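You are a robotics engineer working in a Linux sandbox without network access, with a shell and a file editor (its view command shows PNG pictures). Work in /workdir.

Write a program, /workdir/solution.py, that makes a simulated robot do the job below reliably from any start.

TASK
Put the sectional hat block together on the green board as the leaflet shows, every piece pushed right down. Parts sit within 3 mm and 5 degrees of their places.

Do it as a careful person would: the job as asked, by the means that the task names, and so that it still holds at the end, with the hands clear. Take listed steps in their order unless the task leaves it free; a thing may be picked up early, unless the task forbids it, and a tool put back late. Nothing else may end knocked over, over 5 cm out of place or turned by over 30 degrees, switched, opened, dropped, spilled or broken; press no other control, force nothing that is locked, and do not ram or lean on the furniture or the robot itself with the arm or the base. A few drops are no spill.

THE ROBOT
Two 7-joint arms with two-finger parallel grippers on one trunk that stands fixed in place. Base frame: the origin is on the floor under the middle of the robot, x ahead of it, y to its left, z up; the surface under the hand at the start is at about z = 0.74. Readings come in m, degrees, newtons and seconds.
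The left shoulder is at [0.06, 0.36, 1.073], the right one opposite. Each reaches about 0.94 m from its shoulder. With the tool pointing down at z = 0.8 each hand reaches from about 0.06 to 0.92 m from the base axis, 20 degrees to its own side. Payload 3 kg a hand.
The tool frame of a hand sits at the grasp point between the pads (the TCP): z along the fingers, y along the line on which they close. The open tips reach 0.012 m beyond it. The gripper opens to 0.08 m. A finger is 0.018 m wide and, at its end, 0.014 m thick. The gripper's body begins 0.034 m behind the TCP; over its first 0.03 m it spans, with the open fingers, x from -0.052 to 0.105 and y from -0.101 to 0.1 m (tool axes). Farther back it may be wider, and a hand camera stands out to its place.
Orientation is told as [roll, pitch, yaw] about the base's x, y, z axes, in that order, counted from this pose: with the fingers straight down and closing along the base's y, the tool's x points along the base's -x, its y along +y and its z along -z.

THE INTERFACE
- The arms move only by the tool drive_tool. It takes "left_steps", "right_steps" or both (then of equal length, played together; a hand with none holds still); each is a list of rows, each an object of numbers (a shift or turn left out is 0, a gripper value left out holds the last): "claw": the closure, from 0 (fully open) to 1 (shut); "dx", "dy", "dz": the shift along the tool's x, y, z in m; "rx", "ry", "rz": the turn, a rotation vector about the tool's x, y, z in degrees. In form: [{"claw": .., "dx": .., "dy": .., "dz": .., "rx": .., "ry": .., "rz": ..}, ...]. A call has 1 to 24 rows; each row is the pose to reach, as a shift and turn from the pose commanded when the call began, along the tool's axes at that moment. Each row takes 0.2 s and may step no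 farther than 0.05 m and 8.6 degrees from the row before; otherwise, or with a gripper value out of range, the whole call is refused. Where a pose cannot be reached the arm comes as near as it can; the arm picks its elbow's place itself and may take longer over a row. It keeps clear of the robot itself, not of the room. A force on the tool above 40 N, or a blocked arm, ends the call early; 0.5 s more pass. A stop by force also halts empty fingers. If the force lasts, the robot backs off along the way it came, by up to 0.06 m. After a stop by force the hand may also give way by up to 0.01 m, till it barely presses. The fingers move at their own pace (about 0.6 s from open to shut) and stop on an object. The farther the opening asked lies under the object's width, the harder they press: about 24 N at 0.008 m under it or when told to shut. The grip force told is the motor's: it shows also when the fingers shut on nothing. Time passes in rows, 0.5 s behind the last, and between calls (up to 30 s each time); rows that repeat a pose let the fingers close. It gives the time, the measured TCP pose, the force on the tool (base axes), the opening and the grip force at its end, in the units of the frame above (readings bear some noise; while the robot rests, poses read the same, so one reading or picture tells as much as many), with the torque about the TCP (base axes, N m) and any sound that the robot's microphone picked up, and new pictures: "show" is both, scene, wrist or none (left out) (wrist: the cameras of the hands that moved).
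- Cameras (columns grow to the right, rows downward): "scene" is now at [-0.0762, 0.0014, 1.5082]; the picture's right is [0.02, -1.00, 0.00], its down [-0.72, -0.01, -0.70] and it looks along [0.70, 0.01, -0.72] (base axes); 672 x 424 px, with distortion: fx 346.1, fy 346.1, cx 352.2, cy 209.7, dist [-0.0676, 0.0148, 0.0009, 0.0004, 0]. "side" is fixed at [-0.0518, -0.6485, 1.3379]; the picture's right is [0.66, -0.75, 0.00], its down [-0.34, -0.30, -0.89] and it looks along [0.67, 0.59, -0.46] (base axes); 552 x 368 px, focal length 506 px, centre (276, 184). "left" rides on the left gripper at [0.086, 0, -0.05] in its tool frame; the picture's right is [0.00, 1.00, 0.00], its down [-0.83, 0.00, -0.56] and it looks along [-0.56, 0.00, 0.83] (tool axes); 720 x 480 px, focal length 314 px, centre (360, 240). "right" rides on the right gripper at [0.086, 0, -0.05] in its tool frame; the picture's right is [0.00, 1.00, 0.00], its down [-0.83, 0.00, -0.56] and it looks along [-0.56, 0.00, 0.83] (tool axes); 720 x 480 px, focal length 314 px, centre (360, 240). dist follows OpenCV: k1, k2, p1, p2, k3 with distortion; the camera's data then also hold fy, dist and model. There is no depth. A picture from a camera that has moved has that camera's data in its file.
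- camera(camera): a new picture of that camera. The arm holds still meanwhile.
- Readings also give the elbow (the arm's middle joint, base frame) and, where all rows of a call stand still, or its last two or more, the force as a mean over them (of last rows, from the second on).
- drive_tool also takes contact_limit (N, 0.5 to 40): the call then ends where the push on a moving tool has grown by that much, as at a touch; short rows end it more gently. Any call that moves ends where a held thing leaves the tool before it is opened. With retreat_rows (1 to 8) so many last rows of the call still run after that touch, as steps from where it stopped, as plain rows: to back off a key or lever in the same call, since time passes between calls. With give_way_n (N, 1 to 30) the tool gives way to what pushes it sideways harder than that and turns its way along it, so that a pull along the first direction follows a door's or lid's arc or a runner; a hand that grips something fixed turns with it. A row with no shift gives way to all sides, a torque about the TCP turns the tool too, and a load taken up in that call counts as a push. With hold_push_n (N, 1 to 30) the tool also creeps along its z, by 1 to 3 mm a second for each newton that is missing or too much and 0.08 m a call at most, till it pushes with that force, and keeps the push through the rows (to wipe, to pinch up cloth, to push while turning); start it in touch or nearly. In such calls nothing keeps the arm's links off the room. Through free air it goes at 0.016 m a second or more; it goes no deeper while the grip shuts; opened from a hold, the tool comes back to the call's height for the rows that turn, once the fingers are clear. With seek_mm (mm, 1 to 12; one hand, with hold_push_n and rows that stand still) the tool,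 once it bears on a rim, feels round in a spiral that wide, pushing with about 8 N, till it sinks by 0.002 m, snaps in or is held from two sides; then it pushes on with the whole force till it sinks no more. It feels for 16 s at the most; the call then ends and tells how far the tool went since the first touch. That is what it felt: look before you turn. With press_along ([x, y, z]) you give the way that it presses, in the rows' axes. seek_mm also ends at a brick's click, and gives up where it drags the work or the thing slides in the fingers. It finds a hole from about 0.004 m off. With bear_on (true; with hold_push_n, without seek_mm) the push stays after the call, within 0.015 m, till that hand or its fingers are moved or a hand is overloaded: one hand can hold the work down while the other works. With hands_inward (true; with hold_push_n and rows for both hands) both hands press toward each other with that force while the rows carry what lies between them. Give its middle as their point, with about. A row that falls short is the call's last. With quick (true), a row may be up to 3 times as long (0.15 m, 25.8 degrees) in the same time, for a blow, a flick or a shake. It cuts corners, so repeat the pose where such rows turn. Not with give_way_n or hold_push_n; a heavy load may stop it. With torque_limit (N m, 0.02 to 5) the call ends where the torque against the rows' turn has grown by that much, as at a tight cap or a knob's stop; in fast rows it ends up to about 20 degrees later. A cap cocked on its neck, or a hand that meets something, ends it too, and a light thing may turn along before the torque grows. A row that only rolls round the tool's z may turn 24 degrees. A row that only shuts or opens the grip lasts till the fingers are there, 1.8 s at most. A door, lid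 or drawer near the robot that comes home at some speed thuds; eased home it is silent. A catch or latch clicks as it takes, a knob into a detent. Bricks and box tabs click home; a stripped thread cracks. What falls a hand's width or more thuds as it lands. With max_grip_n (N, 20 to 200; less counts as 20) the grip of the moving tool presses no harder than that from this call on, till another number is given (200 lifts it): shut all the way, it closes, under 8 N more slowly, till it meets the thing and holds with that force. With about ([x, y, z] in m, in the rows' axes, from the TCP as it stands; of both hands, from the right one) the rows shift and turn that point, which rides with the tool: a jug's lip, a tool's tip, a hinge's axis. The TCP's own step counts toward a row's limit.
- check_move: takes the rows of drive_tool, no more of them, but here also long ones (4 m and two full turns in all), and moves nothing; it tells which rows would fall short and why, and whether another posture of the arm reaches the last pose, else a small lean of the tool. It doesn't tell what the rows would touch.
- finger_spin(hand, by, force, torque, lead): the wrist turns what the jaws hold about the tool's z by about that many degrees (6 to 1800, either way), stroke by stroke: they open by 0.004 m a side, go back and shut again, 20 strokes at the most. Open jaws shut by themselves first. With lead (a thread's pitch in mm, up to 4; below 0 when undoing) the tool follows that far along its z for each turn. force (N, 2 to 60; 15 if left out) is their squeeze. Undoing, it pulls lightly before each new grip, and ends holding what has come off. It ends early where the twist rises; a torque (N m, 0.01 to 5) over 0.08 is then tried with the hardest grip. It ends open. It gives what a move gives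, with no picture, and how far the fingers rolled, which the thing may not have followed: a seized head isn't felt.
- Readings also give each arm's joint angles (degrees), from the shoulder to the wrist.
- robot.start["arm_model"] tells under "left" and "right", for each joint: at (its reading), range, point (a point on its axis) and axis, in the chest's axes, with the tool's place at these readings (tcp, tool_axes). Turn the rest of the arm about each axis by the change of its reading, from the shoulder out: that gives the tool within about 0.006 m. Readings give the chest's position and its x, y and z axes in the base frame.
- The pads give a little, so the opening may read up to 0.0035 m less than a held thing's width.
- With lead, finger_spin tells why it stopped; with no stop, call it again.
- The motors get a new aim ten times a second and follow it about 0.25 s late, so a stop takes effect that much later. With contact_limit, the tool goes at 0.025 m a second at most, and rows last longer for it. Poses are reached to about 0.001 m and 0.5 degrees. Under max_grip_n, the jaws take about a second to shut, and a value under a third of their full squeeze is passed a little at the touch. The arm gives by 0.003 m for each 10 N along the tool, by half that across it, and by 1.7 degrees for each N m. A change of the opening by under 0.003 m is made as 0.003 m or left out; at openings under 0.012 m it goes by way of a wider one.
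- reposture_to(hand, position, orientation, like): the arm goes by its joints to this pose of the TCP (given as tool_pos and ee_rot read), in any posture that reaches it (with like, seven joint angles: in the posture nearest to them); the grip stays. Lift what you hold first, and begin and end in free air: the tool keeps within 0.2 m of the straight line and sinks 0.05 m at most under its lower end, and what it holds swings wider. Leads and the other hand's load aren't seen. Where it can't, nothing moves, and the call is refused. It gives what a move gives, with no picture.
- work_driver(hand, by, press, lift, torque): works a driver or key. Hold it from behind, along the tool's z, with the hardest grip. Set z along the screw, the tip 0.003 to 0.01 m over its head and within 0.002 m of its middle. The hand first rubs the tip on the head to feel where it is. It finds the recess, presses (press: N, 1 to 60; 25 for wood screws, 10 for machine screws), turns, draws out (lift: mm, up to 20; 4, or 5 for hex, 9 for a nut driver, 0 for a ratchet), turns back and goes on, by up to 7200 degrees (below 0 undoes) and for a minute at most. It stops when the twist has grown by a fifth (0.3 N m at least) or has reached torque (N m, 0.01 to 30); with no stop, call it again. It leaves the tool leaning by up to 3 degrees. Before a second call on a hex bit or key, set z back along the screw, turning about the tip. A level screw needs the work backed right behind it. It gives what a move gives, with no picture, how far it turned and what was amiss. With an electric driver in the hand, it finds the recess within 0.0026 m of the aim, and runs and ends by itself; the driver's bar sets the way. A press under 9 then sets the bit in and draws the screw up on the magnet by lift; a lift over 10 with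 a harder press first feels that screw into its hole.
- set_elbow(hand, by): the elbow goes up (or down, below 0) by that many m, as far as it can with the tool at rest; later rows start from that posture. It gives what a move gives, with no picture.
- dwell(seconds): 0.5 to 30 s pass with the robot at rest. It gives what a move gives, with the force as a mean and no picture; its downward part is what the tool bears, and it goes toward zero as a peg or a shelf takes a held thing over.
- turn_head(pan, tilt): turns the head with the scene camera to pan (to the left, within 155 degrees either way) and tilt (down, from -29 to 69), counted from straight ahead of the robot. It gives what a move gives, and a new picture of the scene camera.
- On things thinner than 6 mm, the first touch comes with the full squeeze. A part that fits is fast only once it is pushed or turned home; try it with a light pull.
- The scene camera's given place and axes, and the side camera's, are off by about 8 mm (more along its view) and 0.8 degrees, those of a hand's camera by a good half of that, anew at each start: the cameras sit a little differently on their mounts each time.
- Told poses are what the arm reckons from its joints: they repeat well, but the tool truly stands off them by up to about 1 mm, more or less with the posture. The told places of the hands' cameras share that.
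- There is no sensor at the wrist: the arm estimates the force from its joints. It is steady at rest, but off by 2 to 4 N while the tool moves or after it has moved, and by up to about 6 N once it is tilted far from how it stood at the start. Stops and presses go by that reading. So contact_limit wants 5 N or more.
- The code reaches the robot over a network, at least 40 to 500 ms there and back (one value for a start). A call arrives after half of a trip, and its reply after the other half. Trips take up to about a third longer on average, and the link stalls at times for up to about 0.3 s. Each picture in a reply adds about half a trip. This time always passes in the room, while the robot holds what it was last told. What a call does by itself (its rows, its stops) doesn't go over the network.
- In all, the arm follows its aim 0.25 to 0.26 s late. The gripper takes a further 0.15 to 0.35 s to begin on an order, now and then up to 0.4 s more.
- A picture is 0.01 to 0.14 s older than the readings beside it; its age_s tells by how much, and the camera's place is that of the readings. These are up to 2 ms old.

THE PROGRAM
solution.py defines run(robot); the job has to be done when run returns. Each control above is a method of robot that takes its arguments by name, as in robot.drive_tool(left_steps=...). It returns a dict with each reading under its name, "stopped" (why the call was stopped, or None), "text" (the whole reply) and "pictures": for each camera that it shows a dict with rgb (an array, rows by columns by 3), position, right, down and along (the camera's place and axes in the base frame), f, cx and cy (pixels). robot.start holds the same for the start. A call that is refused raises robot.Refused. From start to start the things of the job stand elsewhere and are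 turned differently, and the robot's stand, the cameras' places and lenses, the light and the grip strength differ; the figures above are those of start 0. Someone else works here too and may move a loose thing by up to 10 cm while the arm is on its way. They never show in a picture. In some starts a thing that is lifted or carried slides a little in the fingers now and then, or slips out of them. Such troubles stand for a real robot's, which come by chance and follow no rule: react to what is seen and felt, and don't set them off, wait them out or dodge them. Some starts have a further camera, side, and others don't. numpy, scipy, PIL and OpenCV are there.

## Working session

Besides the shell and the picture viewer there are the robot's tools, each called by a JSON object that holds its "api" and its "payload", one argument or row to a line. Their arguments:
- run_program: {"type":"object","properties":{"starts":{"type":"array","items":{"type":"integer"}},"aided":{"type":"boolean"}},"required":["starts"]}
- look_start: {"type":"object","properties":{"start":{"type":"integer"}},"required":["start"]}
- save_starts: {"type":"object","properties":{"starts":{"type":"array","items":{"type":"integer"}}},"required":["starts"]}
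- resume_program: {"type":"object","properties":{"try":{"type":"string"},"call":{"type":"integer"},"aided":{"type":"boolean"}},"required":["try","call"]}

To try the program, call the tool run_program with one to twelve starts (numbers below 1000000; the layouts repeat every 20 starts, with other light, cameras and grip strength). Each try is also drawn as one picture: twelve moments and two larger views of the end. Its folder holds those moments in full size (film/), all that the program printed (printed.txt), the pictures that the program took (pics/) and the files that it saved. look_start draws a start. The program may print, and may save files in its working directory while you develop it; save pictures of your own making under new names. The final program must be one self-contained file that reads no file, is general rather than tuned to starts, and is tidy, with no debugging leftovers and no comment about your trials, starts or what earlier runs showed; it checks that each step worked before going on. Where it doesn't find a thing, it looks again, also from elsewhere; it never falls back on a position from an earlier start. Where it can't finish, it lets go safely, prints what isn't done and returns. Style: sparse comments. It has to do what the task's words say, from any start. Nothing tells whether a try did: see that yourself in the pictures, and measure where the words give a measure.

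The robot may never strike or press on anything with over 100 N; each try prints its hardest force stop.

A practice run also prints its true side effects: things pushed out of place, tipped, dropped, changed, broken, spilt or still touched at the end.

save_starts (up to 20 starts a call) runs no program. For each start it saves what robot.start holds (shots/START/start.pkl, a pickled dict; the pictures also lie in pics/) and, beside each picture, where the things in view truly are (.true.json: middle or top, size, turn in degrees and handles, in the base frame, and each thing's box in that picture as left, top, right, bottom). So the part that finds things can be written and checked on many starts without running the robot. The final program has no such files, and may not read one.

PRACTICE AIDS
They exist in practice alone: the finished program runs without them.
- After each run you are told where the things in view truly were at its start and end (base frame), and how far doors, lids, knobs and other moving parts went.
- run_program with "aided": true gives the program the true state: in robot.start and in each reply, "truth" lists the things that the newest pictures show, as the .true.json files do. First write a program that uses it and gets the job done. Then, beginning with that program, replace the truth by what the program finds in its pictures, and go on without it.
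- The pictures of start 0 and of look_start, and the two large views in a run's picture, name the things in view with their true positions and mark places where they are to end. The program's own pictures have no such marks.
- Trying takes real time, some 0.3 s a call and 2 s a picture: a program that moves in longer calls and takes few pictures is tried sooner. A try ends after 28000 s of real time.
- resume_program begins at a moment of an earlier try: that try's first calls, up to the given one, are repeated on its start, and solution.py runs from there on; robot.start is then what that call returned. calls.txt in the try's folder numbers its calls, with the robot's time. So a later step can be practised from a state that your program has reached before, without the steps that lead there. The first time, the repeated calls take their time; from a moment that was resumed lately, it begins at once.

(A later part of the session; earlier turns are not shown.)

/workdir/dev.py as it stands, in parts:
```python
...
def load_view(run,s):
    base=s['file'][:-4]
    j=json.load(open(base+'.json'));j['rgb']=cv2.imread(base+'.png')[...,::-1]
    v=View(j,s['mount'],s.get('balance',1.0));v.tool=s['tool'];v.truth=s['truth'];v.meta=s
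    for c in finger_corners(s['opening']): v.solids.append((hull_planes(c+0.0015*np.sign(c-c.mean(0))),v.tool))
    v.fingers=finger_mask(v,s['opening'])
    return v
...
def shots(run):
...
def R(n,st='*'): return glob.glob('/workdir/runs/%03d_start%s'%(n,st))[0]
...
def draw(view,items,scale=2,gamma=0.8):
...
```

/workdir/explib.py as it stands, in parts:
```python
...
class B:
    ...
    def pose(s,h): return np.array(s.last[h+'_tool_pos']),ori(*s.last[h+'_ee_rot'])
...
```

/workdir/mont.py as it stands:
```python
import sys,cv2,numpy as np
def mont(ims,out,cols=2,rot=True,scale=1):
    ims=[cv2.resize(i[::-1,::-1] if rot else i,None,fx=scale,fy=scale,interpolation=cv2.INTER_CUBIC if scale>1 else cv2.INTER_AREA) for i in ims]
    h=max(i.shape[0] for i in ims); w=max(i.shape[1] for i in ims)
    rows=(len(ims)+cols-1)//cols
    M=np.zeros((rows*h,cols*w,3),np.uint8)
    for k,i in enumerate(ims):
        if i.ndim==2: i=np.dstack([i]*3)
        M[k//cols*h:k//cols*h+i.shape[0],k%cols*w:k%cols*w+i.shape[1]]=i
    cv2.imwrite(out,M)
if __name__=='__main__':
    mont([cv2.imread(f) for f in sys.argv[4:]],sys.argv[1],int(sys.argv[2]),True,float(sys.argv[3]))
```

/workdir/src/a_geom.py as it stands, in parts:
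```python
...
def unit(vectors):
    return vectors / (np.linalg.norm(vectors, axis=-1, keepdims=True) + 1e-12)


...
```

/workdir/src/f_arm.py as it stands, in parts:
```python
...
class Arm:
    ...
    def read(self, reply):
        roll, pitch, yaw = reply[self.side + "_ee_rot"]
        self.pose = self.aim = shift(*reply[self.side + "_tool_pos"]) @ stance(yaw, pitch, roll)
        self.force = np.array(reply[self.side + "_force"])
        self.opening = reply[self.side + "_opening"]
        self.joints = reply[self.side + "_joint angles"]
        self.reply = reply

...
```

{"api": "run_program", "payload": {
  "starts": [2,4,5,6,7,8],
  "aided": true
}}

```text
start 2: the program ran to its end; ended at 475 s after 289 calls; force stops 1, the hardest at 40 N; side effects: none; picture: runs/016_start2/film.png
truly, at the start (base frame, m): long brim piece middle [0.632, 0.058, 0.752], turned 0.0 degrees; short brim piece middle [0.685, 0.138, 0.752], turned 90.0 degrees; crown end piece middle [0.559, -0.337, 0.777], turned -91.0 degrees; crown side piece middle [0.695, -0.323, 0.777], turned -86.0 degrees; sizing slip middle [0.594, -0.535, 0.782], turned -111.0 degrees; long brim piece middle [0.643, 0.232, 0.752], turned 2.0 degrees; short brim piece middle [0.613, 0.324, 0.752], turned 84.0 degrees; crown end piece middle [0.584, -0.433, 0.777], turned -77.0 degrees; crown side piece middle [0.717, -0.595, 0.777], turned -153.0 degrees; sizing slip middle [0.582, -0.569, 0.782], turned -111.0 degrees; crown wedge middle [0.702, -0.425, 0.777], turned -100.0 degrees; leaflet middle [0.883, 0.085, 0.873], turned -90.0 degrees
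truly, at the end (base frame, m): long brim piece middle [0.557, -0.13, 0.77], turned 90.0 degrees; short brim piece middle [0.642, -0.227, 0.77], turned -90.0 degrees; crown end piece middle [0.643, -0.189, 0.795], turned -90.0 degrees; crown side piece middle [0.695, -0.323, 0.777], turned -86.0 degrees; sizing slip middle [0.594, -0.535, 0.782], turned -111.0 degrees; long brim piece middle [0.727, -0.13, 0.77], turned -90.0 degrees; short brim piece middle [0.642, -0.033, 0.77], turned 90.0 degrees; crown end piece middle [0.642, -0.072, 0.795], turned 90.0 degrees; crown side piece middle [0.717, -0.595, 0.777], turned -153.0 degrees; sizing slip middle [0.582, -0.569, 0.782], turned -111.0 degrees; crown wedge middle [0.702, -0.425, 0.777], turned -100.0 degrees; slip holder middle [0.588, -0.552, 0.751], turned -111.0 degrees; iron middle [0.92, -0.88, 0.936], turned -90.0 degrees; red felt flower middle [0.555, 0.515, 0.746], turned -90.0 degrees; yellow felt flower middle [0.555, 0.43, 0.746], turned -67.0 degrees; leaflet middle [0.876, -0.42, 0.873], turned 90.0 degrees

start 4: the program ran to its end; ended at 260 s after 122 calls; force stops 0; side effects: none; picture: runs/016_start4/film.png
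truly, at the start (base frame, m): long brim piece middle [0.609, 0.163, 0.752], turned 0.0 degrees; short brim piece middle [0.59, 0.25, 0.752], turned 90.0 degrees; crown end piece middle [0.515, -0.246, 0.777], turned -92.0 degrees; crown side piece middle [0.662, -0.228, 0.777], turned -105.0 degrees; sizing slip middle [0.542, -0.437, 0.782], turned -114.0 degrees; long brim piece middle [0.586, 0.342, 0.752], turned 2.0 degrees; short brim piece middle [0.621, 0.431, 0.752], turned 87.0 degrees; crown end piece middle [0.524, -0.329, 0.777], turned -96.0 degrees; crown side piece middle [0.671, -0.445, 0.777], turned -91.0 degrees; sizing slip middle [0.527, -0.47, 0.782], turned -114.0 degrees; crown wedge middle [0.662, -0.365, 0.777], turned 16.0 degrees; slip holder middle [0.534, -0.454, 0.751], turned -114.0 degrees; leaflet middle [0.835, 0.17, 0.873], turned -86.0 degrees; leaflet middle [0.826, -0.32, 0.873], turned 90.0 degrees
truly, at the end (base frame, m): long brim piece middle [0.507, -0.03, 0.77], turned 90.0 degrees; short brim piece middle [0.59, 0.249, 0.752], turned 89.0 degrees; crown end piece middle [0.515, -0.246, 0.777], turned -92.0 degrees; crown side piece middle [0.662, -0.228, 0.777], turned -105.0 degrees; sizing slip middle [0.542, -0.437, 0.782], turned -114.0 degrees; long brim piece middle [0.619, 0.31, 0.765], turned -43.0 degrees; short brim piece middle [0.621, 0.431, 0.752], turned 87.0 degrees; crown end piece middle [0.524, -0.329, 0.777], turned -96.0 degrees; crown side piece middle [0.671, -0.445, 0.777], turned -91.0 degrees; sizing slip middle [0.527, -0.47, 0.782], turned -114.0 degrees; crown wedge middle [0.662, -0.365, 0.777], turned 16.0 degrees; slip holder middle [0.534, -0.454, 0.751], turned -114.0 degrees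; yellow felt flower middle [0.505, 0.53, 0.746], turned -67.0 degrees; red felt flower middle [0.505, 0.615, 0.746], turned -90.0 degrees; blue felt flower middle [0.59, 0.53, 0.746], turned -21.0 degrees; pink felt flower middle [0.59, 0.615, 0.746], turned -44.0 degrees

start 5: the program ran to its end; ended at 427 s after 242 calls; force stops 0; side effects: none; picture: runs/016_start5/film.png
truly, at the start (base frame, m): long brim piece middle [0.612, 0.115, 0.752], turned 0.0 degrees; short brim piece middle [0.59, 0.2, 0.752], turned 90.0 degrees; crown end piece middle [0.523, -0.281, 0.777], turned -105.0 degrees; crown side piece middle [0.681, -0.281, 0.777], turned -89.0 degrees; sizing slip middle [0.528, -0.509, 0.782], turned -104.0 degrees; long brim piece middle [0.59, 0.28, 0.752], turned 0.0 degrees; short brim piece middle [0.518, 0.371, 0.752], turned 90.0 degrees; crown end piece middle [0.54, -0.395, 0.777], turned -87.0 degrees; crown side piece middle [0.677, -0.476, 0.777], turned -76.0 degrees; sizing slip middle [0.52, -0.544, 0.782], turned -104.0 degrees; crown wedge middle [0.672, -0.378, 0.777], turned -178.0 degrees; slip holder middle [0.524, -0.526, 0.751], turned -104.0 degrees; leaflet middle [0.831, 0.107, 0.873], turned -89.0 degrees; leaflet middle [0.826, -0.37, 0.873], turned 90.0 degrees
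truly, at the end (base frame, m): long brim piece middle [0.677, -0.08, 0.77], turned -90.0 degrees; short brim piece middle [0.592, -0.178, 0.77], turned -90.0 degrees; crown end piece middle [0.592, -0.139, 0.795], turned -90.0 degrees; crown side piece middle [0.681, -0.28, 0.777], turned -88.0 degrees; sizing slip middle [0.528, -0.509, 0.782], turned -104.0 degrees; long brim piece middle [0.507, -0.08, 0.77], turned 90.0 degrees; short brim piece middle [0.592, 0.017, 0.77], turned 90.0 degrees; crown end piece middle [0.592, -0.021, 0.795], turned 90.0 degrees; crown side piece middle [0.638, -0.08, 0.795], turned -91.0 degrees; sizing slip middle [0.52, -0.544, 0.782], turned -104.0 degrees; crown wedge middle [0.672, -0.378, 0.777], turned -178.0 degrees; leaflet middle [0.826, -0.37, 0.873], turned 90.0 degrees; yellow felt flower middle [0.505, 0.48, 0.746], turned -67.0 degrees; slip holder middle [0.524, -0.526, 0.751], turned -104.0 degrees; red felt flower middle [0.505, 0.565, 0.746], turned -90.0 degrees; blue felt flower middle [0.59, 0.48, 0.746], turned -21.0 degrees

start 6: the program ran to its end; ended at 616 s after 365 calls; force stops 1, the hardest at 40 N; side effects: hb slip0 is still touched; picture: runs/016_start6/film.png
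truly, at the start (base frame, m): long brim piece middle [0.64, 0.27, 0.752], turned 0.0 degrees; short brim piece middle [0.64, 0.35, 0.752], turned 90.0 degrees; crown end piece middle [0.61, -0.143, 0.777], turned -94.0 degrees; crown side piece middle [0.732, -0.151, 0.777], turned -39.0 degrees; sizing slip middle [0.566, -0.324, 0.782], turned -95.0 degrees; long brim piece middle [0.651, 0.465, 0.752], turned 10.0 degrees; short brim piece middle [0.449, 0.44, 0.752], turned -94.0 degrees; crown end piece middle [0.5, -0.237, 0.777], turned -77.0 degrees; crown side piece middle [0.642, -0.263, 0.777], turned -100.0 degrees; sizing slip middle [0.563, -0.359, 0.782], turned -95.0 degrees; crown wedge middle [0.618, -0.427, 0.777], turned -172.0 degrees; slip holder middle [0.565, -0.342, 0.751], turned -95.0 degrees; leaflet middle [0.881, 0.278, 0.873], turned -86.0 degrees; leaflet middle [0.876, -0.22, 0.873], turned 90.0 degrees
truly, at the end (base frame, m): long brim piece middle [0.557, 0.07, 0.77], turned 91.0 degrees; short brim piece middle [0.642, -0.027, 0.77], turned -89.0 degrees; crown end piece middle [0.641, 0.129, 0.795], turned 90.0 degrees; crown side piece middle [0.595, 0.07, 0.795], turned 90.0 degrees; sizing slip middle [0.642, 0.098, 0.881], turned 90.0 degrees; long brim piece middle [0.728, 0.07, 0.77], turned -90.0 degrees; short brim piece middle [0.642, 0.167, 0.77], turned 90.0 degrees; crown end piece middle [0.642, 0.011, 0.795], turned -90.0 degrees; crown side piece middle [0.689, 0.07, 0.795], turned -91.0 degrees; sizing slip middle [0.563, -0.359, 0.782], turned -95.0 degrees; crown wedge middle [0.642, 0.069, 0.795], turned -90.0 degrees; leaflet middle [0.881, 0.278, 0.873], turned -86.0 degrees; yellow felt flower middle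 [0.555, 0.63, 0.746], turned -67.0 degrees; red felt flower middle [0.555, 0.715, 0.746], turned -90.0 degrees; leaflet middle [0.876, -0.22, 0.873], turned 90.0 degrees; blue felt flower middle [0.64, 0.63, 0.746], turned -21.0 degrees
truly, parts that move: iron heat dial turns from 0 (shut) to 270 (open) degrees: 0 at the start, 0 to 0 on the way, 0 at the end

start 7: the program ran to its end; ended at 660 s after 358 calls; force stops 0; side effects: none; picture: runs/016_start7/film.png
truly, at the start (base frame, m): long brim piece middle [0.678, 0.215, 0.752], turned -2.0 degrees; short brim piece middle [0.69, 0.3, 0.752], turned 90.0 degrees; crown end piece middle [0.554, -0.147, 0.777], turned 64.0 degrees; crown side piece middle [0.736, -0.164, 0.777], turned -96.0 degrees; sizing slip middle [0.591, -0.374, 0.782], turned -61.0 degrees; long brim piece middle [0.69, 0.38, 0.752], turned 0.0 degrees; short brim piece middle [0.646, 0.481, 0.752], turned 105.0 degrees; crown end piece middle [0.66, -0.261, 0.777], turned -93.0 degrees; crown side piece middle [0.746, -0.395, 0.777], turned 11.0 degrees; sizing slip middle [0.608, -0.405, 0.782], turned -61.0 degrees; crown wedge middle [0.783, -0.242, 0.777], turned -90.0 degrees; slip holder middle [0.599, -0.39, 0.751], turned -61.0 degrees; leaflet middle [0.926, -0.27, 0.873], turned 90.0 degrees; leaflet middle [0.933, 0.189, 0.873], turned -86.0 degrees
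truly, at the end (base frame, m): long brim piece middle [0.606, 0.02, 0.77], turned 90.0 degrees; short brim piece middle [0.693, 0.117, 0.77], turned 90.0 degrees; crown end piece middle [0.692, -0.04, 0.795], turned -90.0 degrees; crown side piece middle [0.739, 0.019, 0.795], turned -90.0 degrees; sizing slip middle [0.692, -0.008, 0.795], turned -90.0 degrees; long brim piece middle [0.778, 0.02, 0.77], turned -90.0 degrees; short brim piece middle [0.692, -0.078, 0.77], turned -90.0 degrees; crown end piece middle [0.692, 0.078, 0.795], turned 90.0 degrees; crown side piece middle [0.645, 0.019, 0.795], turned 90.0 degrees; sizing slip middle [0.692, 0.046, 0.795], turned 90.0 degrees; crown wedge middle [0.692, 0.02, 0.795], turned -90.0 degrees; slip holder middle [0.599, -0.39, 0.751], turned -61.0 degrees; yellow felt flower middle [0.605, 0.58, 0.746], turned -67.0 degrees; red felt flower middle [0.605, 0.665, 0.746], turned -90.0 degrees; blue felt flower middle [0.69, 0.58, 0.746], turned -21.0 degrees

start 8: the program ran to its end; ended at 554 s after 334 calls; force stops 0; side effects: none; picture: runs/016_start8/film.png
truly, at the start (base frame, m): long brim piece middle [0.577, 0.219, 0.752], turned 1.0 degrees; short brim piece middle [0.59, 0.3, 0.752], turned 90.0 degrees; crown end piece middle [0.557, -0.186, 0.777], turned 116.0 degrees; crown side piece middle [0.68, -0.204, 0.777], turned -101.0 degrees; sizing slip middle [0.486, -0.388, 0.782], turned -90.0 degrees; long brim piece middle [0.572, 0.394, 0.752], turned 2.0 degrees; short brim piece middle [0.49, 0.489, 0.752], turned 83.0 degrees; crown end piece middle [0.558, -0.289, 0.777], turned -89.0 degrees; crown side piece middle [0.63, -0.39, 0.777], turned -142.0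 degrees; sizing slip middle [0.486, -0.424, 0.782], turned -90.0 degrees; crown wedge middle [0.68, -0.301, 0.777], turned -96.0 degrees; slip holder middle [0.486, -0.406, 0.751], turned -90.0 degrees; leaflet middle [0.848, 0.184, 0.873], turned -90.0 degrees; leaflet middle [0.826, -0.27, 0.873], turned 90.0 degrees
truly, at the end (base frame, m): long brim piece middle [0.506, 0.02, 0.77], turned 90.0 degrees; short brim piece middle [0.592, -0.077, 0.77], turned -90.0 degrees; crown end piece middle [0.592, -0.039, 0.795], turned -90.0 degrees; crown side piece middle [0.545, 0.02, 0.795], turned 90.0 degrees; sizing slip middle [0.59, 0.046, 0.795], turned 90.0 degrees; long brim piece middle [0.677, 0.02, 0.77], turned -90.0 degrees; short brim piece middle [0.592, 0.117, 0.77], turned 90.0 degrees; crown end piece middle [0.592, 0.079, 0.795], turned 90.0 degrees; crown side piece middle [0.639, 0.02, 0.795], turned -90.0 degrees; sizing slip middle [0.592, -0.006, 0.795], turned -90.0 degrees; crown wedge middle [0.592, 0.02, 0.795], turned -90.0 degrees; slip holder middle [0.486, -0.406, 0.751], turned -90.0 degrees; yellow felt flower middle [0.505, 0.58, 0.746], turned -67.0 degrees; red felt flower middle [0.505, 0.665, 0.746], turned -90.0 degrees; blue felt flower middle [0.59, 0.58, 0.746], turned -21.0 degrees; pink felt flower middle [0.59, 0.665, 0.746], turned -44.0 degrees
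```

```bash
cd /workdir && for s in 2 4 5 6; do echo "=== $s"; grep -B14 -A12 TROUBLE runs/016_start$s/log.txt | grep -v "short:" | cut -c1-210 | head -48; done
```

```text
=== 2
[185]   pre [-0.7, -0.8, 0.2, -0.0, -0.0, -0.1] 0.87
[190]   shut [0.4, 0.2, -0.6, 0.1, -0.1, -0.0] 0.87 0.0581
[193]   held [0.1, -0.1, 0.2, 0.1, 0.1, 0.1] 0.77 [0.1, -0.1, 0.1, 0.1, 0.1, 0.1] 0.77 
[193]     truth d [-0.8, 0.2, -0.3] yaw -0.0 tilt 0/0.3
[193]   board [0.0, 0.4, -0.3, 0.0, -0.0, 0.1] 0.35
[195]   down early 0.0 [-0.1, 0.1, -0.1, 0.2, -0.0, -0.0] F [-2.2, -0.2, 1.6] open 58.1 t 333
[200]   press [0 0] 0.1 F [-1.5, 0.6, 7.9] open 0.0 t 341
[203]   inspect [-0.5, 0.3, 0.1, 0.0, -0.0, 0.0] 0.64
[203]     seated truth d [-0.6, -0.1, 0.4] yaw 0.0 tilt 0/0.0
[203] == crown side piece seat 0 right cost 0.0 G [2.0, 0.0, 52.0] yaw 90 pitch 0 from (717.7 -595.0 740.2) yaw -63.2 t
[206]   pre [-0.6, -0.1, 0.1, 0.0, -0.0, 0.1] 0.9
[208]   pre [-0.8, -0.2, -0.1, 0.0, -0.0, 0.1] 0.85
[211]    stop: stopped in row 5 (right hand): the force on the tool passed its limit at 40 N (the readings are from after the stop); the commanded pose is now the me
[211]    go failed: at [718.0, -596.0, 826.0] [27.0, -0.0, 0.0] goal [718.0, -596.0, 792.0] [27.0, 0.0, -0.0] strain 0.0 0.0 [-5.8, 45.6, -16.6, 90.0, 16.5, 46.8, -55.8]
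[211] TROUBLE the right hand did not get through: stopped in row 5 (right hand): the force on the tool passed its limit at 40 N (the readings are from after the stop); the commanded pose is now the measured one
[224]   found crown side piece (717.4 -594.8 740.2) yaw -63.1 tilt -0.0 -0.0 0.9 d [0.4, 0.2, 0.7] yaw -0.1 tilt 0/0.0
[224] == crown side piece seat 0 right cost 0.0 G [2.0, 0.0, 52.0] yaw 90 pitch 0 from (717.4 -594.8 740.2) yaw -63.1 t
[227]   pre [-0.3, 0.1, 0.1, 0.0, -0.0, 0.0] 0.9
[229]   pre [-0.5, 0.1, -0.2, 0.0, -0.0, 0.1] 0.87
[232]    stop: stopped in row 7 (right hand): the force on the tool changed by as much as was asked; the commanded pose now lies on the row's line, as far along as t
[232]    go failed: at [720.0, -596.0, 824.0] [27.0, -0.0, -1.0] goal [718.0, -596.0, 792.0] [27.0, -0.0, -0.0] strain 0.0 0.0 [-4.2, 46.1, -18.4, 90.3, 17.8, 45.5, -56.5]
[232] TROUBLE the right hand did not get through: stopped in row 7 (right hand): the force on the tool changed by as much as was asked; the commanded pose now lies on the row's line, as far along as the tool go
[246]   found crown side piece (717.5 -594.8 740.2) yaw -63.1 tilt -0.0 -0.0 0.9 d [0.5, 0.2, 0.7] yaw -0.1 tilt 0/0.0
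[246] == crown side piece seat 0 right cost 0.0 G [2.0, 0.0, 52.0] yaw 90 pitch 0 from (717.5 -594.8 740.2) yaw -63.1 t
[249]   pre [-0.5, -0.3, 0.1, 0.0, -0.0, -0.0] 0.88
[251]   pre [-0.5, -0.2, -0.1, 0.0, -0.0, 0.0] 0.85
[254]    stop: stopped in row 7 (right hand): the force on the tool changed by as much as was asked; the commanded pose now lies on the row's line, as far along as t
[254]    go failed: at [719.0, -597.0, 824.0] [26.0, -0.0, -1.0] goal [718.0, -596.0, 792.0] [27.0, -0.0, -0.0] strain 0.0 0.0 [-2.8, 46.3, -20.0, 90.4, 19.1, 45.9, -56.8]
[254] TROUBLE the right hand did not get through: stopped in row 7 (right hand): the force on the tool changed by as much as was asked; the commanded pose now lies on the row's line, as far along as the tool go
[268]   found crown side piece (717.5 -594.7 740.2) yaw -63.0 tilt -0.0 -0.0 0.9 d [0.5, 0.3, 0.7] yaw -0.0 tilt 0/0.0
[268] == crown side piece seat 0 right cost 0.0 G [2.0, 0.0, 52.0] yaw 90 pitch 0 from (717.5 -594.7 740.2) yaw -63.0 t
[271]   pre [-0.3, -0.4, 0.0, 0.0, -0.0, -0.1] 0.89
[273]   pre [-0.4, -0.2, -0.1, 0.0, -0.0, -0.1] 0.86
[276]    stop: stopped in row 6 (right hand): the force on the tool changed by as much as was asked; the commanded pose now lies on the row's line, as far along as t
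[276]    go failed: at [718.0, -597.0, 823.0] [27.0, -0.0, -1.0] goal [718.0, -596.0, 792.0] [27.0, 0.0, -0.0] strain 0.0 0.0 [-1.6, 46.7, -21.6, 90.4, 20.7, 46.1, -57.8]
[276] TROUBLE the right hand did not get through: stopped in row 6 (right hand): the force on the tool changed by as much as was asked; the commanded pose now lies on the row's line, as far along as the tool go
[289]   found crown side piece (717.4 -594.8 740.1) yaw -62.9 tilt -0.0 -0.0 0.87 d [0.4, 0.2, 0.6] yaw 0.1 tilt 0/0.0
[289] cpu 50.066413214 seated 6
=== 4
[63]   held [0.1, 0.0, -0.1, -0.1, 0.1, 0.2] 0.74 [0.0, 0.0, 0.0, -0.2, 0.0, 0.2] 0.73 
[63]     truth d [1.3, 0.4, -0.5] yaw -0.4 tilt 0/0.4
[63]   board [0.3, -0.1, -0.2, 0.0, 0.0, 0.0] 0.88
[65]   down early 0.0 [-0.8, 0.4, 0.1, -0.2, 0.1, -0.1] F [4.8, -1.2, 0.9] open 39.8 t 147
[70]   press [0 0] 0.4 F [-1.6, 2.8, 6.6] open 0.0 t 156
[73]   inspect [-0.7, -0.1, -0.1, -0.0, -0.0, 0.0] 0.82
[73]     seated truth d [-0.8, 0.4, -0.1] yaw -0.2 tilt 0/0.0
[73] == long brim piece seat 0 left cost 5.4 G [-2.0, -54.0, 18.0] yaw -116 pitch 18 from (586.3 342.6 739.8) yaw 91.8 til
[76]   pre [0.6, 0.0, -0.2, -0.0, -0.0, 0.1] 0.91
[78]   pre [0.6, 0.1, -0.6, 0.0, -0.0, 0.1] 0.78
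[83]   shut [1.1, -0.3, -0.1, -0.0, 0.4, 0.4] 0.71 0.0411
[86]    stop: stopped in row 6 (left hand): the held thing left the tool; the commanded pose is now the measured one
[86]    go failed: at [651.0, 205.0, 806.0] [-53.0, 18.0, -0.0] goal [675.0, -83.0, 806.0] [-116.0, 18.0, 0.0] strain 0.0 0.0 [24.9, 40.1, -8.7, 99.4, -5.9, 56.0, -31.9]
[86] TROUBLE the long brim piece slipped out of the fingers
[122] cpu 43.548467611 seated 1
=== 5
[217]   shut [0.2, 0.3, -0.0, 0.1, 0.1, 0.4] 0.9 0.0455
[221]   held [-0.1, -0.0, 0.1, 0.0, 0.1, -0.0] 0.84 [-0.0, -0.0, 0.1, 0.0, 0.1, -0.0] 0.84 
[221]     truth d [-1.0, -0.6, -0.3] yaw 0.2 tilt 0/0.2
[221]   board [0.2, -0.7, -0.2, -0.0, -0.0, -0.0] 0.68
[223]   down early 9.4 [-0.1, -0.1, 9.6, -0.1, 0.2, 0.2] F [-1.6, -1.5, -2.5] open 45.5 t 402
[228]   press [0 0] -0.1 F [-4.1, -0.9, 6.1] open 0.0 t 410
[231]   inspect [-0.1, -0.6, 0.0, 0.0, 0.0, -0.5] 0.69
[231]     seated truth d [-0.2, 0.2, 0.2] yaw 1.0 tilt 0/0.0
[231] == crown side piece seat 180 right cost 5.8 G [-0.0, 0.0, 79.0] yaw 0 pitch 0 from (679.1 -280.8 740.1) yaw 1.1 til
[234]   pre [0.5, -0.4, 0.1, 0.0, 0.0, -0.2] 0.91
[236]   pre [0.4, -0.6, -0.1, 0.0, 0.0, -0.1] 0.88
[241]   shut [0.2, -0.4, -0.1, 0.1, 0.2, 0.0] 0.88 0.0455
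[242]    stop: stopped in row 2 (right hand): the held thing left the tool; the commanded pose is now the measured one
[242]    go failed: at [680.0, -282.0, 871.0] [1.0, 0.0, -0.0] goal [680.0, -281.0, 871.0] [1.0, -0.0, -0.0] strain 0.0 0.0 [16.1, 28.6, -9.4, 110.4, 6.7, 41.7, 1.7]
[242] TROUBLE the right hand did not get through: stopped in row 2 (right hand): the held thing left the tool; the commanded pose is now the measured one
[242] cpu 43.559064382 seated 7
=== 6
[126]   pre [-0.6, 0.2, -0.0, -0.0, 0.0, -0.1] 0.83
[128]   pre [-0.5, 0.2, -0.1, -0.0, -0.0, -0.0] 0.8
[133]   shut [0.6, 0.0, 0.1, -0.1, 0.0, 0.3] 0.79 0.0413
[138]   held [0.0, -0.0, -0.1, -0.2, -0.0, -0.1] 0.57 [0.0, -0.0, -0.1, -0.2, -0.0, -0.1] 0.57 
[138]     truth d [1.5, -0.5, 0.1] yaw 0.1 tilt 0/0.1
[138]   board [-0.5, 0.2, 0.1, 0.0, 0.0, -0.1] 0.61
[140]   down early 5.2 [-0.7, -0.6, 5.4, -0.0, 0.3, 0.2] F [0.9, 1.3, 2.3] open 41.3 t 248
[145]   press [0 0] 1.1 F [-0.1, -0.1, 8.9] open 0.0 t 255
[148]   inspect [-0.8, -0.5, 0.0, 0.0, 0.0, 0.4] 0.7
[148]     seated truth d [1.6, -1.0, 0.1] yaw -0.9 tilt 0/0.0
[148] == crown end piece seat 90 left cost 0.0 G [0.0, 0.0, 52.0] yaw -90 pitch 0 from (500.8 -236.0 739.9) yaw -77.2 t
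[151]   pre [1.4, 0.5, 0.3, 0.0, -0.0, 0.5] 0.93
[153]   pre [1.4, 0.5, 0.3, 0.0, -0.0, 0.5] 0.01
[153] TROUBLE the crown end piece is no longer in its place
[167]   forget crown wedge (616.7 -426.6 740.0) yaw 97.9 tilt -0.0 0.0
[167]   found crown end piece (483.0 -185.0 740.2) yaw -77.2 tilt 0.0 -0.0 0.76 d [-0.0, 0.0, 0.7] yaw -0.2 tilt 0/0.0
[193]   found crown wedge (616.7 -426.5 740.0) yaw -82.2 tilt -0.0 -0.0 0.55 d [-1.3, 0.5, 0.3] yaw -0.2 tilt 0/0.0
[193] == crown end piece seat 90 left cost 0.0 G [0.0, 0.0, 52.0] yaw -90 pitch 0 from (610.6 -143.4 740.2) yaw -94.2 t
[198]   pre [0.6, 0.6, 0.2, 0.0, -0.0, 0.7] 0.84
[200]   pre [0.5, 0.6, 0.5, 0.0, -0.0, 0.6] 0.81
[205]   shut [0.7, -0.2, -0.3, 0.0, 0.1, 0.2] 0.77 0.058
[209]   held [0.0, 0.0, 0.0, -0.1, 0.1, 0.1] 0.84 [0.0, 0.0, 0.0, -0.1, 0.1, 0.1] 0.84 
[209]     truth d [1.0, -0.1, 0.3] yaw -0.1 tilt 0/0.3
[209]   board [0.1, -0.7, -0.2, 0.0, 0.0, -0.1] 0.38
[211]   down early 0.0 [0.2, 0.1, 0.4, 0.1, -0.2, -0.1] F [0.4, 1.2, 3.0] open 58.0 t 384
[216]   press [0 0] 1.0 F [-0.4, -0.9, 11.0] open 0.0 t 392
--
[352]   board [-0.2, -0.3, -0.0, -0.0, 0.0, 0.0] 0.45
[354]   held [-0.3, 0.0, -0.1, -0.1, -0.4, 0.0] 0.6 [-1.2, 0.0, 0.5, -0.1, 0.7, 0.0] 0.62 
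[354]     truth d [-0.5, -1.1, 0.6] yaw -0.4 tilt 1/0.3
[354]   board [-0.1, -0.7, -0.0, 0.0, 0.0, -0.0] 0.46
[357]    stop: stopped in row 13 (right hand): the force on the tool changed by as much as was asked; the commanded pose now lies on the row's line, as far along as 
[357]   down early 12.8 [1.3, 0.2, 74.5, 0.1, -5.0, -0.1] F [-0.5, 0.9, 1.2] open 5.2 t 606
[359]   held [-0.2, 0.0, 0.0, -0.1, -0.2, -0.1] 0.61 [-0.5, -0.0, 0.6, 0.0, 0.1, 0.0] 0.72 SLID
[359]     truth d [0.0, -0.9, -0.6] yaw -0.5 tilt 5/5.3
[359]   board [-0.2, -0.1, -0.0, -0.0, 0.0, -0.0] 0.43
[361]   held [-0.0, -0.0, -0.1, 0.0, -0.4, -0.0] 0.65 [0.7, -0.1, -1.2, -0.0, -1.2, -0.0] 0.65 
[361]     truth d [-0.6, -0.9, -0.1] yaw -0.5 tilt 0/0.2
[361]   board [-0.7, 0.2, -0.0, -0.0, -0.0, 0.0] 0.45
[364]    stop: stopped in row 14 (right hand): the force on the tool changed by as much as was asked; the commanded pose now lies on the row's line, as far along as 
[364]   down early 12.3 [-0.6, -1.3, 73.7, -0.0, -0.2, -0.1] F [0.8, 0.1, 0.6] open 5.2 t 615
[365] TROUBLE the sizing slip did not go down
[365] cpu 57.287072595 seated 9
```

```bash
cd /workdir && python - <<'E'
exec(open('dev.py').read())
S=shots(R(16,2))
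print([(s['call'],s['tag']) for s in S if 200<s['call']<226])
ims=[draw(load_view(0,s),[],.85) for s in S if s['call'] in (206,208,214,216,219,222,224,220,221,223)][:6]
mont(ims,'tmp/m.png',3,True,1)
E
ls runs/016_start2/film
```

```text
[(203, 'inspect'), (206, 'pick'), (208, 'pick'), (216, 'scan'), (218, 'scan'), (220, 'scan'), (222, 'scan'), (224, 'scan')]
00_0s.png
01_20s.png
02_40s.png
03_75s.png
04_114s.png
05_143s.png
06_170s.png
07_214s.png
08_267s.png
09_333s.png
10_392s.png
11_475s.png
```

View /workdir/tmp/m.png

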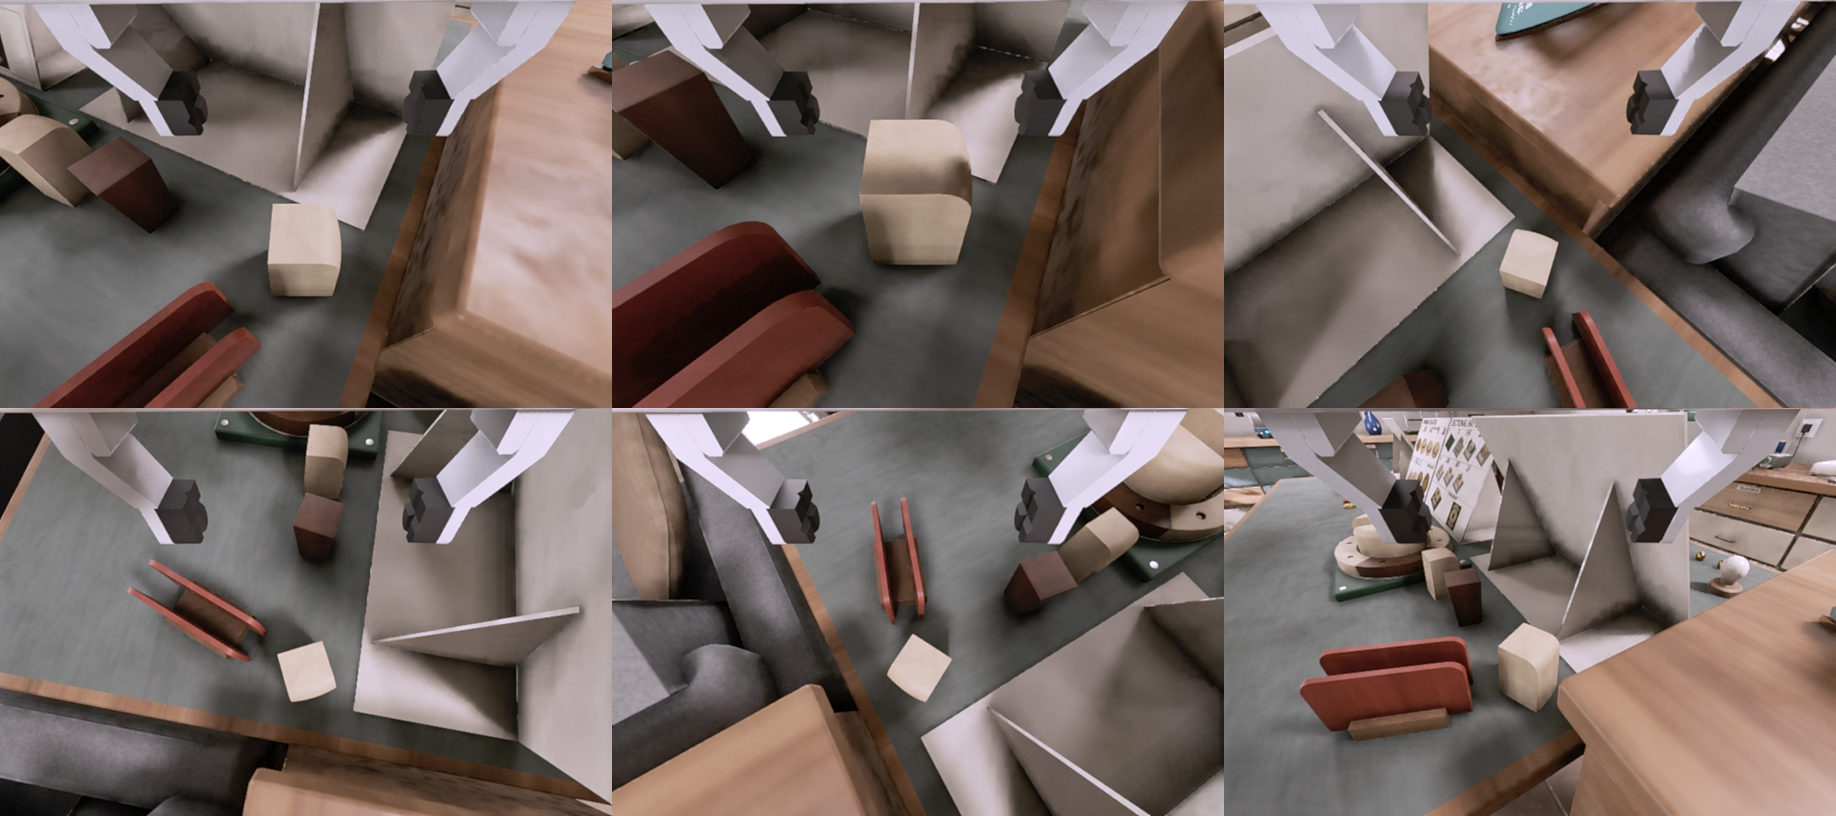

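```bash
cd /workdir && python - <<'E'
exec(open('dev.py').read())
S={s['call']:s for s in shots(R(16,2))}
def tri(obs):
    A=np.zeros((3,3));b=np.zeros(3)
    for c,(x,y) in obs:
        v=load_view(0,S[c]);px=np.array([720-x/.85,480-y/.85])
        d=v.pose[:3,:3]@unit(np.r_[(px-v.centre)/v.focal,1]);M=np.eye(3)-np.outer(d,d);A+=M;b+=M@v.pose[:3,3]
    return np.linalg.solve(A,b)
p=tri([(216,(383,197)),(220,(252,363)),(222,(210,278)),(224,(336,282))]);print(p,p-S[216]['board'][:3,3])
def bp(c,x,y,z):
    v=load_view(0,S[c]);px=np.array([720-x/.85,480-y/.85]);d=v.pose[:3,:3]@np.r_[(px-v.centre)/v.focal,1];return (v.pose[:3,3]+d*(z-v.pose[2,3])/d[2]-S[c]['board'][:3,3]).round(3)
print(bp(216,207,40,p[2]),bp(216,560,30,p[2]),bp(220,0,281,.74),bp(220,250,340,.74),bp(220,355,303,.74),bp(220,378,30,.74))
E
python - <<'E'
import cv2,sys
sys.path.insert(0,'/workdir')
exec(open('/workdir/dev.py').read())
S=shots(R(16,4));print([(s['call'],s['tag']) for s in S if 75<s['call']<105])
ims=[draw(load_view(0,s),[],.85) for s in S if s['call']>=83][:4]
S=shots(R(16,6));print([(s['call'],s['tag']) for s in S if 300<s['call']<345])
ims+=[draw(load_view(0,s),[],.85) for s in S if s['tag']=='inspect'][-1:]+[draw(load_view(0,s),[],.85) for s in S if s['tag']=='refit_load'][-1:]
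mont(ims,'/workdir/tmp/m.png',3,True,1)
print([t for s in shots(R(16,4))[-12:] for t in s['truth'] if t['tilt']>2][:1])
E
sed -n '/crown wedge seat/,$p' runs/016_start6/log.txt | grep -v "board \[" | cut -c1-170 | head -50
```

```text
[ 0.69474498 -0.67852626  0.84786327] [ 0.05241113 -0.54838044  0.08999364]
[ 0.357 -0.567  0.09 ] [ 0.046 -0.906  0.09 ] [-0.294 -0.55  -0.018] [ 0.025 -0.561 -0.018] [ 0.139 -0.499 -0.018] [ 0.123 -0.093 -0.018]
[(76, 'pick'), (78, 'pick'), (83, 'pick'), (89, 'scan'), (91, 'scan'), (93, 'scan'), (95, 'scan'), (97, 'scan'), (99, 'survey'), (101, 'survey'), (103, 'survey')]
[(301, 'pick'), (303, 'pick'), (308, 'pick'), (313, 'refit_load'), (315, 'refit_load'), (325, 'inspect'), (329, 'pick'), (331, 'pick'), (336, 'pick'), (340, 'refit_load')]
[{'name': 'long brim piece', 'centre': [0.619, 0.31, 0.765], 'size': [0.183, 0.062, 0.024], 'yaw': -43.0, 'tilt': 22, 'foot_top_z': [0.731, 0.799]}]
[298] == crown wedge seat 0 right cost 2.3 G [0.0, 0.0, 77.0] yaw 180 pitch 0 from (616.7 -426.5 740.0) yaw -82.2 t
[301]   pre [-0.1, 0.5, -0.2, 0.0, 0.0, -0.3] 0.74
[303]   pre [-0.2, 0.1, -0.4, 0.0, 0.0, -0.5] 0.65
[308]   shut [-0.7, -0.1, -0.5, 0.3, 0.0, 0.0] 0.6 0.0452
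[311]    short: right hand out of reach, approached as far as the arm can: row 1
[313]   held [0.3, 0.0, 0.3, -0.1, -0.4, 0.1] 0.41 [-0.2, -0.0, 4.1, -0.1, 0.1, 0.2] 0.74 SLID
[313]     truth d [-0.4, -0.7, -1.0] yaw -0.4 tilt 0/0.4
[315]   held [-0.0, 0.0, 0.0, 0.0, 0.0, -0.0] 0.73 [-0.1, 0.0, 0.1, 0.0, 0.0, -0.0] 0.73 
[315]     truth d [-1.3, -0.8, -1.7] yaw -0.1 tilt 1/0.1
[317]   down early 7.0 [0.3, 0.1, 7.5, -0.0, 0.0, 0.3] F [0.2, 1.2, 1.9] open 45.2 t 546
[322]   press [0 0] 1.7 F [-2.0, -1.0, 11.3] open 0.0 t 554
[325]   inspect [-1.2, -1.0, 0.0, 0.0, -0.0, 0.3] 0.79
[325]     seated truth d [0.5, 1.0, 0.2] yaw -0.4 tilt 0/0.0
[325] == sizing slip seat 90 right cost 2.4 G [0.0, 0.0, 76.0] yaw 90 pitch 0 from (565.5 -323.3 745.0) yaw -95.7 t
[329]   pre [-0.1, -0.1, -0.0, -0.0, 0.0, 0.1] 0.66
[331]   pre [0.1, 0.2, -0.1, -0.0, 0.0, 0.1] 0.73
[336]   shut [-0.5, 0.0, -0.1, -0.0, -0.1, -0.1] 0.58 0.0052
[340]   held [0.0, 0.0, 0.1, -0.3, -0.2, 0.1] 0.63 [1.9, -0.1, -2.1, -0.2, -3.2, 0.2] 0.7 
[340]     truth d [-0.1, -0.4, 0.7] yaw -0.5 tilt 0/0.2
[343]    stop: stopped in row 14 (right hand): the force on the tool changed by as much as was asked; the commanded pose now lies on the row's line, as far along as 
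[343]   down early 12.2 [-0.3, -0.6, 74.8, -0.2, -4.4, 0.1] F [0.0, 0.7, 0.0] open 5.1 t 588
[345]   held [-0.0, -0.1, 0.1, -0.2, -0.3, 0.1] 0.64 [0.4, -0.1, 0.1, -0.1, -1.2, 0.2] 0.77 SLID
[345]     truth d [-0.2, -0.6, -0.1] yaw -0.5 tilt 4/4.6
[347]   held [-0.1, -0.0, -0.0, -0.1, 0.1, -0.0] 0.66 [0.1, -0.0, -0.2, -0.0, -0.3, 0.0] 0.77 SLID
[347]     truth d [0.2, -0.4, 0.3] yaw -0.6 tilt 1/0.2
[350]    stop: stopped in row 13 (right hand): the force on the tool passed its limit at 40 N (the readings are from after the stop); the commanded pose is now the m
[350]   down early 12.3 [1.7, -2.3, 75.2, -0.1, -5.8, 0.2] F [0.8, -0.1, 4.7] open 5.2 t 597
[352]   held [-0.2, 0.0, -0.1, 0.5, -0.7, -0.3] 0.6 [2.4, -0.1, -3.2, 0.5, -4.1, -0.2] 0.68 
[352]     truth d [0.8, -0.5, 0.6] yaw 0.1 tilt 6/6.2
[354]   held [-0.3, 0.0, -0.1, -0.1, -0.4, 0.0] 0.6 [-1.2, 0.0, 0.5, -0.1, 0.7, 0.0] 0.62 
[354]     truth d [-0.5, -1.1, 0.6] yaw -0.4 tilt 1/0.3
[357]    stop: stopped in row 13 (right hand): the force on the tool changed by as much as was asked; the commanded pose now lies on the row's line, as far along as 
[357]   down early 12.8 [1.3, 0.2, 74.5, 0.1, -5.0, -0.1] F [-0.5, 0.9, 1.2] open 5.2 t 606
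[359]   held [-0.2, 0.0, 0.0, -0.1, -0.2, -0.1] 0.61 [-0.5, -0.0, 0.6, 0.0, 0.1, 0.0] 0.72 SLID
[359]     truth d [0.0, -0.9, -0.6] yaw -0.5 tilt 5/5.3
[361]   held [-0.0, -0.0, -0.1, 0.0, -0.4, -0.0] 0.65 [0.7, -0.1, -1.2, -0.0, -1.2, -0.0] 0.65 
[361]     truth d [-0.6, -0.9, -0.1] yaw -0.5 tilt 0/0.2
[364]    stop: stopped in row 14 (right hand): the force on the tool changed by as much as was asked; the commanded pose now lies on the row's line, as far along as 
[364]   down early 12.3 [-0.6, -1.3, 73.7, -0.0, -0.2, -0.1] F [0.8, 0.1, 0.6] open 5.2 t 615
[365] TROUBLE the sizing slip did not go down
[365] cpu 57.287072595 seated 9
```

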